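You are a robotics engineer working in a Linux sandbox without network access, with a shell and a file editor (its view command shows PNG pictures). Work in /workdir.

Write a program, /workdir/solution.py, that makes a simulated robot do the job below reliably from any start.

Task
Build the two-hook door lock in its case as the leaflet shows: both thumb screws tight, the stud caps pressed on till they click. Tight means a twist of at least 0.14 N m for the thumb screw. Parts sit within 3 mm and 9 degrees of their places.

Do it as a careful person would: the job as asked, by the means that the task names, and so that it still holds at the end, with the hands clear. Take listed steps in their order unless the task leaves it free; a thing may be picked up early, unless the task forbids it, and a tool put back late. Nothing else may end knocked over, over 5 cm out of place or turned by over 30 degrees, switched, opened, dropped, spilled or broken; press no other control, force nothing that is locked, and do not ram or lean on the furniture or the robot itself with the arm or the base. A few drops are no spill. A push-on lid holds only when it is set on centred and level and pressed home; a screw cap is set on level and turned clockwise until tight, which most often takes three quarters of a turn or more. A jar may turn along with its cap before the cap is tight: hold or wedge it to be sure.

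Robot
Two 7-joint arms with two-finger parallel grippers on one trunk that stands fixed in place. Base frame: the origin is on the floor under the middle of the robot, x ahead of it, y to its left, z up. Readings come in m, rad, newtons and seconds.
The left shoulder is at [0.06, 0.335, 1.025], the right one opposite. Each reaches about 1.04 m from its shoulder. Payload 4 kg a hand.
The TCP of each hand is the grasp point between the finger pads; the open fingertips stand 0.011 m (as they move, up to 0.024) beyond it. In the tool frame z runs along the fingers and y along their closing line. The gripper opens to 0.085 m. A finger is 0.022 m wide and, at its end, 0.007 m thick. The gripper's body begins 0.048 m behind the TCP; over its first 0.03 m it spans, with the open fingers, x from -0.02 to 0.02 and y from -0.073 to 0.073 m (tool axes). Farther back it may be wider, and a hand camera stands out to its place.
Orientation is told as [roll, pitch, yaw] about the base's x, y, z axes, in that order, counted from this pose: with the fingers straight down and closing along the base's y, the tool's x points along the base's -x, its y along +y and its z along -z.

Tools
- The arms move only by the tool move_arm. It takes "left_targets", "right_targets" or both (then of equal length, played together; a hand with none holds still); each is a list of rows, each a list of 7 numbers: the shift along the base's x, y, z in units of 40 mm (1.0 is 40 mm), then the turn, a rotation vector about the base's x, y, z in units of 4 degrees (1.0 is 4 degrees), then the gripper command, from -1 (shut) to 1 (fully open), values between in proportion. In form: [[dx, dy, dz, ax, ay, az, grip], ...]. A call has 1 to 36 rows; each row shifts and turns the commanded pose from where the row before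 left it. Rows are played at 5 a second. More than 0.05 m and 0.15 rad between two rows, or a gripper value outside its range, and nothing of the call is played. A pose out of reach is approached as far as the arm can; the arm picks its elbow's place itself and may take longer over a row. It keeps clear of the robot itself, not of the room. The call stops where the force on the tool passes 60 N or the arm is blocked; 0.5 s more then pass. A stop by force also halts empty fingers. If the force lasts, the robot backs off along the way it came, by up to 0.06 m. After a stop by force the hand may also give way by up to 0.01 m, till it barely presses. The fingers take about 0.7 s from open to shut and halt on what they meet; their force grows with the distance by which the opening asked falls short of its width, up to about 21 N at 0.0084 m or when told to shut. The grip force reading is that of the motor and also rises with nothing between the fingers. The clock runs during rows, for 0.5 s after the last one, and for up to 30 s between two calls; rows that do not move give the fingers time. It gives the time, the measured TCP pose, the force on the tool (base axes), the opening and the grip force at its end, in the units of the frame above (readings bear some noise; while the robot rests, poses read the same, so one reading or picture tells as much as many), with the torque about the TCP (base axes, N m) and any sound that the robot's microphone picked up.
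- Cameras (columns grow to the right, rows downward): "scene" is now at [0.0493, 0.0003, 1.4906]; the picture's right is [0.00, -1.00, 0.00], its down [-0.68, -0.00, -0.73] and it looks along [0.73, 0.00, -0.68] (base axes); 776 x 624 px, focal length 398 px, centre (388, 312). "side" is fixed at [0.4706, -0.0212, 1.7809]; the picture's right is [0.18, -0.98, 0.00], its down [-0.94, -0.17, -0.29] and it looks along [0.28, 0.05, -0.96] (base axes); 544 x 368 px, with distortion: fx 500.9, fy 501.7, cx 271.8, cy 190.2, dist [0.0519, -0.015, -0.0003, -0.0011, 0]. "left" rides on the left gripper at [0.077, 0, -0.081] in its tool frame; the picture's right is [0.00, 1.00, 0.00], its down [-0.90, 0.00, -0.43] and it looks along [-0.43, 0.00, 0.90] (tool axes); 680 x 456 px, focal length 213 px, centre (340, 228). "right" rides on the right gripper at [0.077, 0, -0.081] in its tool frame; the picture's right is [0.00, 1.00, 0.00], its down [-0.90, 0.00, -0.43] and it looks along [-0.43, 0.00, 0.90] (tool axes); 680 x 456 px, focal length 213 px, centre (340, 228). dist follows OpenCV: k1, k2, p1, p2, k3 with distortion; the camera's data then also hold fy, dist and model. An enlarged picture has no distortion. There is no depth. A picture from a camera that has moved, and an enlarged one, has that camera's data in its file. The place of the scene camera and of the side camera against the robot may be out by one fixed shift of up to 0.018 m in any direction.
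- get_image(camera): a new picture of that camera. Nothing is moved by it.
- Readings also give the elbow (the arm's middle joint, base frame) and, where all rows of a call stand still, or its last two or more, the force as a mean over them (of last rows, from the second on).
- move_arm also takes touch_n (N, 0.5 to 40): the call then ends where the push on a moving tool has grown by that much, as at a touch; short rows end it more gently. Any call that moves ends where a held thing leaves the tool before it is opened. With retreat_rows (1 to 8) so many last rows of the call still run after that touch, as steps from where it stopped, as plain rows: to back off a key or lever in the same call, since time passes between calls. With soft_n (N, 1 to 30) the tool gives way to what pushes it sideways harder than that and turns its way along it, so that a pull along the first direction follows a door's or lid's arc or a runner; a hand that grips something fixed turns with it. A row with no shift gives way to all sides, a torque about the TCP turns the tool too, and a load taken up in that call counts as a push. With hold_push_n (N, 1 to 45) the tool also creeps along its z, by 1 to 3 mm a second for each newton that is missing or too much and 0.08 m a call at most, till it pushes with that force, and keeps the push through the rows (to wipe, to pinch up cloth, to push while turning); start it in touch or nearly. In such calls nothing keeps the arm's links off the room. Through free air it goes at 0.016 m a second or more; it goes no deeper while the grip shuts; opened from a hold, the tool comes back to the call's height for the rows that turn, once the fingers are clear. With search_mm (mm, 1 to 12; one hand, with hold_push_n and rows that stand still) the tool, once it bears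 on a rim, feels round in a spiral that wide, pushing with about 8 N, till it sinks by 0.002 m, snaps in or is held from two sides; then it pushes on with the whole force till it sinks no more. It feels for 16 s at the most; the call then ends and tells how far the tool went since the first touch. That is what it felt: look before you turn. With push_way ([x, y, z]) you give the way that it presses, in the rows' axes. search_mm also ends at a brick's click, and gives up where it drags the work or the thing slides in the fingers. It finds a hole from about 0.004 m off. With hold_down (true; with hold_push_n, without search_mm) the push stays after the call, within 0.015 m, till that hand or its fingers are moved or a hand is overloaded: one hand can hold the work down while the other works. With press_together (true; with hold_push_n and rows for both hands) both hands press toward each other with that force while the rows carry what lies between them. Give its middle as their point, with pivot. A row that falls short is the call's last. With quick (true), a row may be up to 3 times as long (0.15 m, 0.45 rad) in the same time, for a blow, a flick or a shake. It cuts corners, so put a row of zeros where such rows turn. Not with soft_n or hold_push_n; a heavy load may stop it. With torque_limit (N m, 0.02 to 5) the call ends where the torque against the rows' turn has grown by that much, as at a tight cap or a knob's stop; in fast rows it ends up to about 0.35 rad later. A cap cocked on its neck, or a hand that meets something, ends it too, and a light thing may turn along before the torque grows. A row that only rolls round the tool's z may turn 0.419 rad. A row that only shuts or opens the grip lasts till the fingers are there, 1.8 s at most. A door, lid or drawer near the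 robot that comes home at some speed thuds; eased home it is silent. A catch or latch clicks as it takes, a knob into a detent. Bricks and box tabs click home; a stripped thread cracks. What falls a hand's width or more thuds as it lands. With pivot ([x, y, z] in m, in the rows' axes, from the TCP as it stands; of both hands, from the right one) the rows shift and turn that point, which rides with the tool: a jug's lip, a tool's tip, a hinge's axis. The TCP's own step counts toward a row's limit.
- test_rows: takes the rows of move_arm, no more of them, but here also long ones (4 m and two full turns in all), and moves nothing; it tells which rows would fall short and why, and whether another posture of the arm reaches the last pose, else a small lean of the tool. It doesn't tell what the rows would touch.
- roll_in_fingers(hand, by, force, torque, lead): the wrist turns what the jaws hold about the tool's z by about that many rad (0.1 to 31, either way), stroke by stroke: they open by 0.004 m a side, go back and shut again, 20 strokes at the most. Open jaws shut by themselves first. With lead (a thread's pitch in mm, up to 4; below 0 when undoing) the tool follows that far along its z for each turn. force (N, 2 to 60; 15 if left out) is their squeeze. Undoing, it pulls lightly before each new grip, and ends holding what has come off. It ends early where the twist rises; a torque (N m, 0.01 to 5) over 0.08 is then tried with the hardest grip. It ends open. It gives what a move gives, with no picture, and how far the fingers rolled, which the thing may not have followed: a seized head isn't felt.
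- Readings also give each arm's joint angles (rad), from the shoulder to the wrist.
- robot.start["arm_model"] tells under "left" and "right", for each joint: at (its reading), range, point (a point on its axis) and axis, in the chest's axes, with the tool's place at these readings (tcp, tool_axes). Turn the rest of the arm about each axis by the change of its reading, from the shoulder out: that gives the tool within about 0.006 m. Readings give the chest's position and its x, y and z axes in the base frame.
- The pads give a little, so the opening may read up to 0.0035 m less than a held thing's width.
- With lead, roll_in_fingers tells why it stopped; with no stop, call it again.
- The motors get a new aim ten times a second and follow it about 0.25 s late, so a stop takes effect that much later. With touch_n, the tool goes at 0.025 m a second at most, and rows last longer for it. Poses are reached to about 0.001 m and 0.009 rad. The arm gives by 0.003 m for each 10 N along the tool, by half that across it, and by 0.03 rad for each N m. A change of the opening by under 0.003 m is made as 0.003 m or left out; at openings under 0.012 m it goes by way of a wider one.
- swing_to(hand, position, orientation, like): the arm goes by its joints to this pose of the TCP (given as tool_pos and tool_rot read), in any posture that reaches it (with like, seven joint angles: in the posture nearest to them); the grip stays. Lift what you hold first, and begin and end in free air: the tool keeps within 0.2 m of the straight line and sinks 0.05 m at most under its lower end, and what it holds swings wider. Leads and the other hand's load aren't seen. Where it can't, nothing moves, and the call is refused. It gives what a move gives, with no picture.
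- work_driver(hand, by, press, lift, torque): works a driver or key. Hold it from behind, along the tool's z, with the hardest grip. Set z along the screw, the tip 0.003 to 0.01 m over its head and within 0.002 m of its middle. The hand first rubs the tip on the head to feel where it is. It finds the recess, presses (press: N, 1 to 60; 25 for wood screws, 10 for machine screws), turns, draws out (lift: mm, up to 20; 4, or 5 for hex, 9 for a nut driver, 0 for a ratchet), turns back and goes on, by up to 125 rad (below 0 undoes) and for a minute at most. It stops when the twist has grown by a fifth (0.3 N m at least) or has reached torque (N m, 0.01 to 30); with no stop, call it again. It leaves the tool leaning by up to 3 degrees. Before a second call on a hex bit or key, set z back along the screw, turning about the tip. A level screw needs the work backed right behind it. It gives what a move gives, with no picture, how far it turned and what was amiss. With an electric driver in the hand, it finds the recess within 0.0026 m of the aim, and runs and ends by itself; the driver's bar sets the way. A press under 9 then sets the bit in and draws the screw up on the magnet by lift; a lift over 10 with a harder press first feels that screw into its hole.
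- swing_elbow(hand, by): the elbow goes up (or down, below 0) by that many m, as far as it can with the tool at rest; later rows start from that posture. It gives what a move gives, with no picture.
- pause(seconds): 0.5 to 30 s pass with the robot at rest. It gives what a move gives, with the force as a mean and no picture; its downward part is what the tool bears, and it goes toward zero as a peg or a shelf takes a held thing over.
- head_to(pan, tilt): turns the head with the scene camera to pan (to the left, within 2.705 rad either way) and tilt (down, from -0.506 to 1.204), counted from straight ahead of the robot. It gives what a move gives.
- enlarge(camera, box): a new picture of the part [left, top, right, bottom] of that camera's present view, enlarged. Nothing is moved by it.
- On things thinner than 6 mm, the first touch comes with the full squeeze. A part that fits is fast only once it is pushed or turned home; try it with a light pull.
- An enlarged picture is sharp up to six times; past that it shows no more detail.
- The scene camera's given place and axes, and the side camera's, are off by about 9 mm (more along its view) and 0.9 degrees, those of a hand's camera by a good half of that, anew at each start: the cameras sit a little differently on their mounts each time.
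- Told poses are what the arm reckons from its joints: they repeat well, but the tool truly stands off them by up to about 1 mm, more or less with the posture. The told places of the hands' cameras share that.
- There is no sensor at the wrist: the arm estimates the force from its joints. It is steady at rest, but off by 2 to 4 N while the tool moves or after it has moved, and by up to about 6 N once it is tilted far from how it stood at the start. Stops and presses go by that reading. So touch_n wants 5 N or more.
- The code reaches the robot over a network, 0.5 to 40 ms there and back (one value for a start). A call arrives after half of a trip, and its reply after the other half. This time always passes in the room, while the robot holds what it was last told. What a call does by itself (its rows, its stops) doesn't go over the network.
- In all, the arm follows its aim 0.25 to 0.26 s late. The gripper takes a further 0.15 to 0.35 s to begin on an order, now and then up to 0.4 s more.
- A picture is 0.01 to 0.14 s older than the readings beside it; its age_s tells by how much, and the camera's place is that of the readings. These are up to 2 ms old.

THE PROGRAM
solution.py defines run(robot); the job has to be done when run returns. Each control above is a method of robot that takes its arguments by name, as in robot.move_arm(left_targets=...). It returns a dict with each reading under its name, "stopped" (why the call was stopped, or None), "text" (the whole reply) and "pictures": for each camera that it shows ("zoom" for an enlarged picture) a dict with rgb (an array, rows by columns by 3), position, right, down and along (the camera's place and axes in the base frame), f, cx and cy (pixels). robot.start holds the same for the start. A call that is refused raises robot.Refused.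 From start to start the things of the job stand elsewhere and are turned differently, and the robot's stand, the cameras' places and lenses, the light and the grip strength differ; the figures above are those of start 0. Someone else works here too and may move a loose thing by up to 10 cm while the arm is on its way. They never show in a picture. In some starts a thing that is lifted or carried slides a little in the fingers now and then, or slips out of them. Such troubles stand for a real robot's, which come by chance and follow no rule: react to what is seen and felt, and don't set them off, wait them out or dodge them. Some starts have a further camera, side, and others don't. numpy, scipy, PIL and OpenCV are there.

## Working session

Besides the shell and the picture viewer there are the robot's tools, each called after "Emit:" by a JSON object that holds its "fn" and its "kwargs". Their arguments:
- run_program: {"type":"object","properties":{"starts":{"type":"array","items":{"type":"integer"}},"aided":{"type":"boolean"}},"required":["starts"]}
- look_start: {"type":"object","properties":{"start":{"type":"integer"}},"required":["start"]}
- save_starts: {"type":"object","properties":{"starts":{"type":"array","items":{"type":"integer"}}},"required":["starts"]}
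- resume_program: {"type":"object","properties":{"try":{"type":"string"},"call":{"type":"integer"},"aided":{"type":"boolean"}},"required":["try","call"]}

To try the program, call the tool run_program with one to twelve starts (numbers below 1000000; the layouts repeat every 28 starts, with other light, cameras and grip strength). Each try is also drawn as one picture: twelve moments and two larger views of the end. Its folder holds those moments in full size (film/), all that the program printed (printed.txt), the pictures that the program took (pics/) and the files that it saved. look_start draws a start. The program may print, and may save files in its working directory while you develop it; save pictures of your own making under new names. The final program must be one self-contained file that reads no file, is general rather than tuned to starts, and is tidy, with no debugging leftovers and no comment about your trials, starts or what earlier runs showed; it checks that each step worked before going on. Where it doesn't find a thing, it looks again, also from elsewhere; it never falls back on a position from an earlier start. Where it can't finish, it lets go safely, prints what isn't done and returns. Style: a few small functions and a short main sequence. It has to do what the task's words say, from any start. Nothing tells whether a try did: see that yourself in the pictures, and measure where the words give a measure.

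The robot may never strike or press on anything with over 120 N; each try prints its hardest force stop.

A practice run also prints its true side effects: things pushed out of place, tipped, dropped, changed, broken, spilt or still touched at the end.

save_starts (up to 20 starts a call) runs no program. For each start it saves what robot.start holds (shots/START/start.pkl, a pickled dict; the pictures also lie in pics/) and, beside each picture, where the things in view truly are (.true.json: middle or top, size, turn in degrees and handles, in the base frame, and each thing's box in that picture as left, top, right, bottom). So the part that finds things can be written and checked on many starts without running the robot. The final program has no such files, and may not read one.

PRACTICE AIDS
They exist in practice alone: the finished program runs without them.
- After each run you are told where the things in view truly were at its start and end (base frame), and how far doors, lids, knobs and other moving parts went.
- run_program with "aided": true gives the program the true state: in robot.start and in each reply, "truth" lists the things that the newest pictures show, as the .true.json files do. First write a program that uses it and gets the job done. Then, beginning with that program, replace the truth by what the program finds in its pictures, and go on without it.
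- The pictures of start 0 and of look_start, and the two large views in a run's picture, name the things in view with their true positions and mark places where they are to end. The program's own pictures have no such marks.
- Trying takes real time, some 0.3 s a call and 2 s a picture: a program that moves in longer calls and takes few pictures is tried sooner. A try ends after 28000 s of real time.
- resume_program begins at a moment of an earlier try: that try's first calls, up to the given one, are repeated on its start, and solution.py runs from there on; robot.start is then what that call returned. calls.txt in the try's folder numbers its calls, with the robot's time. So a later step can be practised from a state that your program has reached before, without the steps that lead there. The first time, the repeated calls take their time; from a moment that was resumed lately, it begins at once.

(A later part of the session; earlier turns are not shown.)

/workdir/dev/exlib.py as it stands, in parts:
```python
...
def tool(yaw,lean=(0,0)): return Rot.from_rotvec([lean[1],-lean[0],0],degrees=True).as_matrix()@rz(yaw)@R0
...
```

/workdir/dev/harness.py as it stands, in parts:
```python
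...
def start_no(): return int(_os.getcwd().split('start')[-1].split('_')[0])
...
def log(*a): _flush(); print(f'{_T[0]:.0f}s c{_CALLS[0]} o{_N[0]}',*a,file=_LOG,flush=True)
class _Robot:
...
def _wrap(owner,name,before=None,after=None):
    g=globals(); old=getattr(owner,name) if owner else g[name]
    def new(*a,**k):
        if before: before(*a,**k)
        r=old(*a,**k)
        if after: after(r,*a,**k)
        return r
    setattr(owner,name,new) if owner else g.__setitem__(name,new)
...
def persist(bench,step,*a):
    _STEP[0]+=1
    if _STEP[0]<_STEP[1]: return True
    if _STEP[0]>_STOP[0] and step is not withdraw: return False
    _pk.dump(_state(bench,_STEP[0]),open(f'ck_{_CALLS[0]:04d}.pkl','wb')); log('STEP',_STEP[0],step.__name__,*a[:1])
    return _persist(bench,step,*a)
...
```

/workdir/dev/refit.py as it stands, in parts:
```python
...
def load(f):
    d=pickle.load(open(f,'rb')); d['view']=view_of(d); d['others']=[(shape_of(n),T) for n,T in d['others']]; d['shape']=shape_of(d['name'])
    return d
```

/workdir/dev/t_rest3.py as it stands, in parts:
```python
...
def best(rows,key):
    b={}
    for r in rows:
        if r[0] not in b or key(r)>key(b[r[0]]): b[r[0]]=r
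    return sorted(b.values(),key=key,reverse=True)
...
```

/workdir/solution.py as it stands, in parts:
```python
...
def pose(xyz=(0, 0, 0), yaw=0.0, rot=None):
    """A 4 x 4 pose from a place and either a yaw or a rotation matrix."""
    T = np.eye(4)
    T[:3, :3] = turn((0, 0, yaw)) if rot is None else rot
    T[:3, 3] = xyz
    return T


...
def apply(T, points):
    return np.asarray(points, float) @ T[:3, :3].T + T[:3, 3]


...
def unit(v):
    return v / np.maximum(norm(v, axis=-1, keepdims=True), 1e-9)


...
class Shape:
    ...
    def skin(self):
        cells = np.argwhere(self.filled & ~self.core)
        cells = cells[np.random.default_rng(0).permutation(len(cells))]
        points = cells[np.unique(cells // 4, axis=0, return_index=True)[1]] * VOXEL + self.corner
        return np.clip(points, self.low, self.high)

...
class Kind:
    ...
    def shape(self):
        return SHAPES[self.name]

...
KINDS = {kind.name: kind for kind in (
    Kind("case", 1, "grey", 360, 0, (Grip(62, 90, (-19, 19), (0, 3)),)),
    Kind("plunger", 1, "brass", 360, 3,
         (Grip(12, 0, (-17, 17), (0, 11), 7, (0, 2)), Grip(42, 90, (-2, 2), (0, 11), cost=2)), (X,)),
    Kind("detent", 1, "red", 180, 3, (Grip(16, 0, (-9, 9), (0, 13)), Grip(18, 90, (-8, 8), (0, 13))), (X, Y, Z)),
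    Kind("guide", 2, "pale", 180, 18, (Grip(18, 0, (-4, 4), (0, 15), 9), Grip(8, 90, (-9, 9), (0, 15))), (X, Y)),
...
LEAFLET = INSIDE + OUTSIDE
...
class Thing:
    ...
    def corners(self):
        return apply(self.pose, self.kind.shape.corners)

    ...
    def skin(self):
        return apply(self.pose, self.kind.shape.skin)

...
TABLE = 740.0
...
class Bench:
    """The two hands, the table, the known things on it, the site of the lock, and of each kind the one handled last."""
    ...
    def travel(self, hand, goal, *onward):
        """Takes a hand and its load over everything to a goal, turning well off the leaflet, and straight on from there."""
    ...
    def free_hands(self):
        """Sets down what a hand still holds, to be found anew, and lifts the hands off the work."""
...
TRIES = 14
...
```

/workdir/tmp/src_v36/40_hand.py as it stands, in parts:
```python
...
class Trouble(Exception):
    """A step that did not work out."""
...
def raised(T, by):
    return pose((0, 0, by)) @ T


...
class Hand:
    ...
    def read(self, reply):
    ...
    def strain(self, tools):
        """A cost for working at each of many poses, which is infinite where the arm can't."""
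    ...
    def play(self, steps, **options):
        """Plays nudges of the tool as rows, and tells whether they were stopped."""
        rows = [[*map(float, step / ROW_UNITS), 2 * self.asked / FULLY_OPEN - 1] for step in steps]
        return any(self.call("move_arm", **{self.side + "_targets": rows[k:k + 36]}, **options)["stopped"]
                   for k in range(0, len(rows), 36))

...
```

```bash
cd /workdir && cat > dev/exp7.py <<'EOF'
_L={n:[p for p in LEAFLET if p[0]==n] for n in KINDS}
def _p(s): return [(w.strip('*2'),int('2' in w),w.endswith('*')) for w in s.split()]
_PLANS={60:'case plunger* detent* guide* hub*', 85:'case* detent* guide* guide2* plunger*',
        86:'case hub* hook* hook2* bar* faceplate*', 87:'case hook* hub* bar* faceplate* cover*',
        89:'case faceplate* cover* screw* screw2* backplate*', 90:'case* cover* screw* handle* cap*',
        91:'case cover backplate* cylinder* handle* cap* cap2*', 92:'case cover cap* cap2* backplate* handle* cylinder*',
        93:'case hub cover backplate spindle* lever* cap*', 94:'case hub* cover backplate spindle* lever* cylinder*',
        97:'case* faceplate* bar* hub* hook*', 98:'case cover screw* screw2* cap* cylinder* handle*'}
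_rng=np.random.default_rng(start_no()); _ARM=[False]
def _truth(h,name,tag):
    key={'handle':'pull handle','cap':'stud cap'}.get(name,name)
    T=h.robot.get_image(camera=h.side).get('truth') or []; T=T.get('things',T) if isinstance(T,dict) else T
    log('TRUTH',tag,[(np.round(np.array(t['centre'])*1e3,1).tolist(),t['yaw'],t['tilt']) for t in T if key in t['name'] and 'centre' in t])
def _drop(b,hand,goal):
    _ARM[0]=False; load=hand.load; kind=load.thing.kind; now=hand.tool@load.held
    top=12+max([TABLE+45]+[t.corners[:,2].max() for t in b.things]); best=None
    others=np.concatenate([t.skin[::3,:2] for t in b.things])
    for _ in range(3):
        f=_rng.uniform(0,1); xy=now[:2,3]*(1-f)+goal[:2,3]*f+_rng.normal(0,8,2)
        T=pose((*xy,0),rot=(now if f<.35 else goal)[:3,:3]); T=raised(T,top-apply(T,kind.shape.corners)[:,2].min())
        cover=(cdist(apply(T,kind.shape.skin[::3])[:,:2],others).min(1)<3).mean()-10*(hand.strain((T@inv(load.held))[None])[0]>30)
        if best is None or cover>best[0]: best=(cover,T,f)
    cover,T,f=best; way=unit(np.r_[goal[:2,3]-now[:2,3]+1e-3,0])
    b.travel(hand,T@inv(load.held)); hand.load=None; hand.asked=min(85,hand.opening+22)
    hand.play([np.r_[way*8,0,0,0]]*4+[np.r_[0,0,20,0,0,0]]*2); load.thing.pose=hand.tool@load.held
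    log('DROP',kind.name,f'f {f:.2f} cover {cover:.2f}',T[:3,3].round()); _truth(hand,kind.name,'dropped')
    raise Trouble('staged drop')
_insert=insert
def insert(b,hand,seat): return _drop(b,hand,b.site@seat) if _ARM[0] else _insert(b,hand,seat)
_set_down=Bench.set_down
Bench.set_down=lambda b,h,spot:_drop(b,h,spot) if _ARM[0] and h.load.thing.kind.name=='case' else _set_down(b,h,spot)
_wrap(Bench,'search_near',None,lambda r,b,kind,spot,*a:_truth(b.hands[int(spot[1]<0)],kind.name,'searched'))
_Rg=_Robot.__getattr__
def _capped(s,n):
    if _T[0]>1750: raise RuntimeError('practice time cap')
    return _Rg(s,n)
_Robot.__getattr__=_capped
def run(robot):
    global TRIES; TRIES=6; t=_tm.time()
    r=_Robot(robot); b=Bench(r)
    try:
        persist(b,get_ready); persist(b,Bench.survey)
        for name,k,drop in _p(_PLANS[start_no()]):
            _ARM[0]=drop
            if _T[0]<1250:
                ok=persist(b,set_up_case) if name=='case' else persist(b,fit_part,*_L[name][k]); log('RESULT',name,ok)
                if not ok: b.free_hands(); KINDS[name].count=sum(t.kind.name==name for t in b.things)
    except Exception: log(traceback.format_exc())
    log('END real',round(_tm.time()-t),'cpu',round(_tm.process_time()))
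EOF
cp -r src tmp/src_v37; ./build.sh dev/harness.py dev/exp7.py && python -c "import ast;ast.parse(open('solution.py').read())"; cat src/40_hand.py
```

```text
# ---------------------------------------------------------------- the hands

DOWN = np.diag([-1.0, 1.0, -1.0])
STILL = np.zeros(6)
PICTURE = np.array([680, 456])
ROW_UNITS = np.array([40, 40, 40, 4, 4, 4])
UPPER_ARM, FOREARM, WRIST, REACH = 421.0, 314.4, 309.5, 727.0
HOVER, APPROACH, RELEASE = 55.0, 7.0, 4.0
OWN_HALF_WIDTH = 425.0


class Trouble(Exception):
    """A step that did not work out."""


def tool_pose(x, y, z, yaw, pitch=0.0, roll=0.0):
    """The tool at a place, tipped from straight down about its own level axes and then yawed."""
    return pose((x, y, z), rot=turn((0, 0, yaw)) @ turn((roll, pitch, 0)) @ DOWN)


def raised(T, by):
    return pose((0, 0, by)) @ T


def short_of(grasp, by):
    """The pose from which the fingers go along their axis to just over a grasp."""
    return raised(grasp, 3) @ pose((0, 0, 3 - by))


def tip_height(tool, opening):
    """How high over the table the pads' lowest corner is."""
    x, y, z, height = tool[2]
    return height + z * fingertip(opening) - abs(x) * PAD_WIDTH / 2 - abs(y) * (opening / 2 + PAD_THICKNESS) - TABLE


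def fit_mount(mount, pictures, shift):
    """The pose of a hand's camera in the tool's frame, about a shift from a guess, going by pictures of the open fingers."""
    here = np.eye(4)
    views = [View(p["rgb"].astype(np.float32), p["f"], (p["cx"] - 0.5, p["cy"] - 0.5), mount, here, KNUCKLES) for p in pictures]
    found = fit(OPEN_FINGERS, here, freedom(here, [shift] * 3, [0.6] * 3), views)
    return Fit(inv(found.pose) @ mount, found.support)


class Hand:
    """One arm with its gripper and camera. Its wrist and elbow keep within a bound on their side, clear of the room."""

    def __init__(self, robot, side, sign):
        self.robot, self.side, self.sign = robot, side, sign
        self.shoulder = 1000 * np.array(robot.start["chest position"]) + (60, 335 * sign, 0)
        self.home, self.bound = tool_pose(500, OWN_HALF_WIDTH * sign, 1000, 180), OWN_HALF_WIDTH
        self.asked, self.level, self.load, self.heard = FULLY_OPEN, 0.0, None, ""
        self.read(robot.start)

    def read(self, reply):
        rot = Rotation.from_euler("xyz", reply[self.side + "_tool_rot"]).as_matrix() @ DOWN
        self.tool = raised(pose(1000 * np.array(reply[self.side + "_tool_pos"]), rot=rot), self.level)
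        self.opening, self.joints = 1000 * reply[self.side + "_opening"], np.degrees(reply[self.side + "_joint angles"])
        self.elbow = 1000 * np.array(reply[self.side + "_elbow"])
        self.heard += str(reply.get("heard", ""))
        if self.load:
            self.load.thing.pose = self.tool @ self.load.held

    def call(self, control, **arguments):
        """Calls one of the robot's controls and takes in this hand's readings."""
        try:
            reply = getattr(self.robot, control)(**arguments)
        except self.robot.Refused as refusal:
            raise Trouble(f"{control} was refused: {refusal}") from refusal
        self.read(reply)
        if "left the tool" in (reply["stopped"] or ""):
            load, self.load, reply["stopped"] = self.load, None, None
            if load:
                raise Trouble(f"the {load.thing.kind.name} slipped out of the fingers")
        return reply

    def relevel(self, by):
        """Corrects the heights that the arm tells."""
        self.level, self.tool = self.level + by, raised(self.tool, by)

    def stance(self, T):
        """The arguments of tool_pose for T, with the yaw in the span that this wrist can turn through."""
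        lean = unit(T[:2, 2]) * arccos(-T[2, 2])
        tipping = np.array([lean[1], -lean[0], 0])
        yaw, outward = bearing(-(turn(-tipping) @ T[:3, 0])), bearing(T[:3, 3] - self.shoulder)
        roll, pitch, _ = turn((0, 0, -yaw)) @ tipping
        return np.r_[T[:3, 3], outward + self.sign * (self.sign * (yaw - outward) % 360), pitch, roll]

    def wrist_turn(self, T):
        return self.stance(T)[3] - bearing(T[:3, 3] - self.shoulder)

    def swing(self, place, wrist_turn):
        """Goes by its joints to a place, upright, where rows would drag the elbow out.

        With a load only the wrist turns; without, the elbow also comes back on top."""
        outward = bearing(place - self.shoulder)
        joints = np.array([-self.sign * outward, 45, 0, 70, 0, 65, 180 - self.sign * wrist_turn])
        if self.load:
            joints = np.r_[self.joints[:6], self.joints[6] - self.sign * (wrist_turn - self.wrist_turn(self.tool))]
        reply = self.call("swing_to", hand=self.side, position=((place - (0, 0, self.level)) / 1000).tolist(),
                          orientation=[0, 0, float(np.radians(outward + wrist_turn))],
                          like=np.radians(joints.clip(-174, 174)).tolist())
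        self.tuck_elbow()
        if reply["stopped"]:
            raise Trouble(f"the {self.side} arm was stopped")

    def tuck_elbow(self):
        """Brings an elbow that sticks out to the side back on top."""
        aside = np.cross(unit((apply(self.tool, (0, 0, -WRIST)) - self.shoulder) * (1, 1, 0)), self.elbow - self.shoulder)[2]
        if self.sign * aside > 25 and self.sign * self.elbow[1] > self.bound - 50:
            self.call("swing_elbow", hand=self.side, by=0.3)

    def strain(self, tools):
        """A cost for working at each of many poses, which is infinite where the arm can't."""
        along = tools[..., :3, 2]
        wrist = tools[..., :3, 3] - WRIST * along - self.shoulder
        span, outward = norm(wrist[..., :2], axis=-1), unit(wrist * (1, 1, 0))
        stretch = np.maximum(norm(wrist, axis=-1), np.hypot(span, wrist[..., 2] + HOVER))
        elbow = arccos((FOREARM ** 2 + stretch ** 2 - UPPER_ARM ** 2) / (2 * FOREARM * stretch))
        slope = (np.arctan2(wrist[..., 2] + HOVER, span) - np.radians(elbow))[..., None]
        forearm, under = np.cos(slope) * outward + np.sin(slope) * Z, np.sin(slope) * outward - np.cos(slope) * Z
        bend = np.sum(forearm * along, -1)
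        twist = arccos(-np.sum(unit(forearm - bend[..., None] * along) * tools[..., :3, 0], -1))
        out = self.sign * (wrist[..., 1] + self.shoulder[1])
        across, tilt = -np.minimum(out, self.sign * tools[..., 1, 3]), arccos(-along[..., 2])
        cost = (np.maximum(stretch - 705, 0) / 12 + np.maximum(35 - twist, 0) / 8 + tilt / 20 + (tilt / 42) ** 2 +
                np.maximum(across - 100, 0) / 60 + np.maximum(out + 60 - self.bound, 0) / 40)
        possible = ((stretch < REACH) & (span > 330) & (bend > -0.36) & (bend < 0.97) & (np.sum(under * along, -1) > -0.1) &
                    (twist > 20) & (across < 240) & (out < self.bound) & (tilt < 62))
        return np.where(possible, cost, np.inf)

    def within_reach(self, T):
        wrist = apply(T, (0, 0, -WRIST)) - self.shoulder
        beyond = norm(wrist[:2]) - np.sqrt((REACH + 2) ** 2 - wrist[2] ** 2)
        return pose((*(-max(beyond, 0) * unit(wrist[:2])), 0)) @ T

    def steps(self, *goals, stride=38.0):
        """Short nudges that take the tool by way of the goals."""
        steps, here, start = [], self.tool, self.stance(self.tool)
        for end in map(self.stance, goals):
            count = int(np.ceil(max(norm((end - start)[:3]) / stride, norm((end - start)[3:]) / 7.5) - 0.01))
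            for stance in np.linspace(start, end, count + 1)[1:]:
                there = self.within_reach(tool_pose(*stance))
                pieces = int(norm(offset(there, here)[:3]) / 48) + 1
                steps += [offset(there, here) / pieces] * pieces
                here, start = there, end
        return steps

    def play(self, steps, **options):
        """Plays nudges of the tool as rows, and tells whether they were stopped."""
        rows = [[*map(float, step / ROW_UNITS), 2 * self.asked / FULLY_OPEN - 1] for step in steps]
        return any(self.call("move_arm", **{self.side + "_targets": rows[k:k + 36]}, **options)["stopped"]
                   for k in range(0, len(rows), 36))

    def move(self, *goals, stride=38.0):
        """Goes through free air by way of the goals and comes to rest. Turns drag the elbow out, so it is watched."""
        for route in (goals, goals[-1:], goals[-1:]):
            steps = np.array(self.steps(*route, stride=stride) + [STILL] * 2)
            turned = np.cumsum(norm(steps[:, 3:], axis=1))
            for stretch in np.split(steps, np.flatnonzero(np.diff(turned // 16)) + 1):
                stopped = self.play(stretch)
                if stopped or turned[-1] > 4:
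                    self.tuck_elbow()
                if stopped:
                    raise Trouble(f"the {self.side} arm was stopped")
            if np.all(np.abs(offset(self.tool, self.within_reach(goals[-1]))) < 4):
                return
        raise Trouble(f"the {self.side} hand did not get to where it was sent")

    def feel(self, down, stride=2.0, first=STILL):
        """Goes slowly down by up to some way, after a first nudge, and tells whether something was touched."""
        legs = [(leg, int(np.ceil(norm(leg) / stride))) for leg in (first, np.r_[-Z * down, 0, 0, 0])]
        return self.play([leg / count for leg, count in legs for _ in range(count)], touch_n=6.0)

    def press(self, force):
        self.play([STILL] * 5, hold_push_n=force, push_way=[0, 0, -1])

    def trim(self, goal, within):
        """Settles on a goal nearby. The arm ignores very short steps, so it makes those as a step out and one back."""
        least = np.array([2, 2, 2, 1.3, 1.3, 1.3])
        for _ in range(5):
            miss = offset(goal, self.tool)
            wrong = np.abs(miss) > within
            if not wrong.any():
                return
            change = wrong * (miss - 0.4 * np.clip(miss, -0.7, 0.7))
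            out = np.where(np.abs(change) < least, -np.sign(change) * least, 0)
            if self.play([out, change - out, STILL, STILL]):
                raise Trouble(f"the {self.side} hand was stopped")

    def open_to(self, opening):
        self.asked = float(np.clip(opening, 0, FULLY_OPEN))
        self.play([STILL] * 3)

    def close_in(self):
        """Shuts the fingers step by step, and backs off by as much as their tips come forward."""
        while 20 < self.opening < self.asked + 3:
            tip = fingertip(self.opening)
            self.open_to(self.opening - 8)
            self.play([np.r_[self.tool[:3, 2] * (tip - fingertip(self.opening)), 0, 0, 0]])
        self.open_to(0)

    def let_go(self):
        """Opens a grip a little and lifts off the work."""
        self.load = None
        if not self.asked:
            self.open_to(self.opening + RELEASE + 0.5)
        clear = self.tool @ pose((0, 0, -32))
        self.move(clear, raised(clear, 13), stride=12)

    def picture(self, box=None):
        if box is None:
            return self.robot.get_image(camera=self.side)["pictures"][self.side]
        return self.robot.enlarge(camera=self.side, box=[int(v) for v in box])["pictures"]["zoom"]

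    def box_round(self, points, margin):
        """The part of the picture that shows some points in the tool's frame, with a margin round them."""
        local = apply(inv(self.mount), points)
        depth = np.maximum(local[:, 2:], 20)
        pixels, rim = self.f * local[:, :2] / depth + PICTURE / 2, self.f * margin / depth
        low, high = np.clip([(pixels - rim).min(0), (pixels + rim).max(0)], 0, PICTURE)
        size = PICTURE * np.clip(((high - low) / PICTURE).max(), 0.2, 1)
        corner = np.clip((low + high - size) / 2, 0, PICTURE - size)
        return np.round(np.r_[corner, corner + size])

    def gauge_camera(self):
        """Finds how the camera sits on the hand from where it shows the open fingers."""
        self.move(tool_pose(650, 300 * self.sign, 920, 270 * self.sign))
        whole = self.picture()
        self.f, self.tint = whole["f"], tint_of(whole["rgb"])
        axes = np.array([whole["right"], whole["down"], whole["along"]]).T
        told = inv(self.tool) @ pose(1000 * np.array(whole["position"]), rot=axes)
        self.mount = best_fit(fit_mount(told @ pose(along * Z), [whole], 4.5) for along in range(-24, 25, 6)).pose
        close = [self.picture(self.box_round(OPEN_FINGERS.solids[k].edges()[:, 0], 3)) for k in (0, 2, 4)]
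        found = fit_mount(fit_mount(self.mount, [whole] + close, 1.5).pose, close, 1.0)
        self.mount = found.pose
        if found.support < 0.35:
            raise Trouble(f"the {self.side} camera does not show its fingers")

    def view(self, boxes):
        """A view put together from rows of enlarged pictures."""
        pictures = [[self.picture(box) for box in row] for row in boxes]
        rgb = np.vstack([np.hstack([balanced(p["rgb"], self.tint) for p in row]) for row in pictures])
        first = pictures[0][0]
        return View(rgb, first["f"], (first["cx"] - 0.5, first["cy"] - 0.5), self.tool @ self.mount, self.tool,
                    gripper_boxes(self.opening)[:7])

    def overlook(self):
        return self.view([[(u, v, u + 255, v + 171) for u in (85, 340)] for v in (0, 171)])

    def look(self, points, margin=8.0):
        """An enlarged view of the points, with a margin round them."""
        return self.view([[self.box_round(apply(inv(self.tool), points), margin)]])
```

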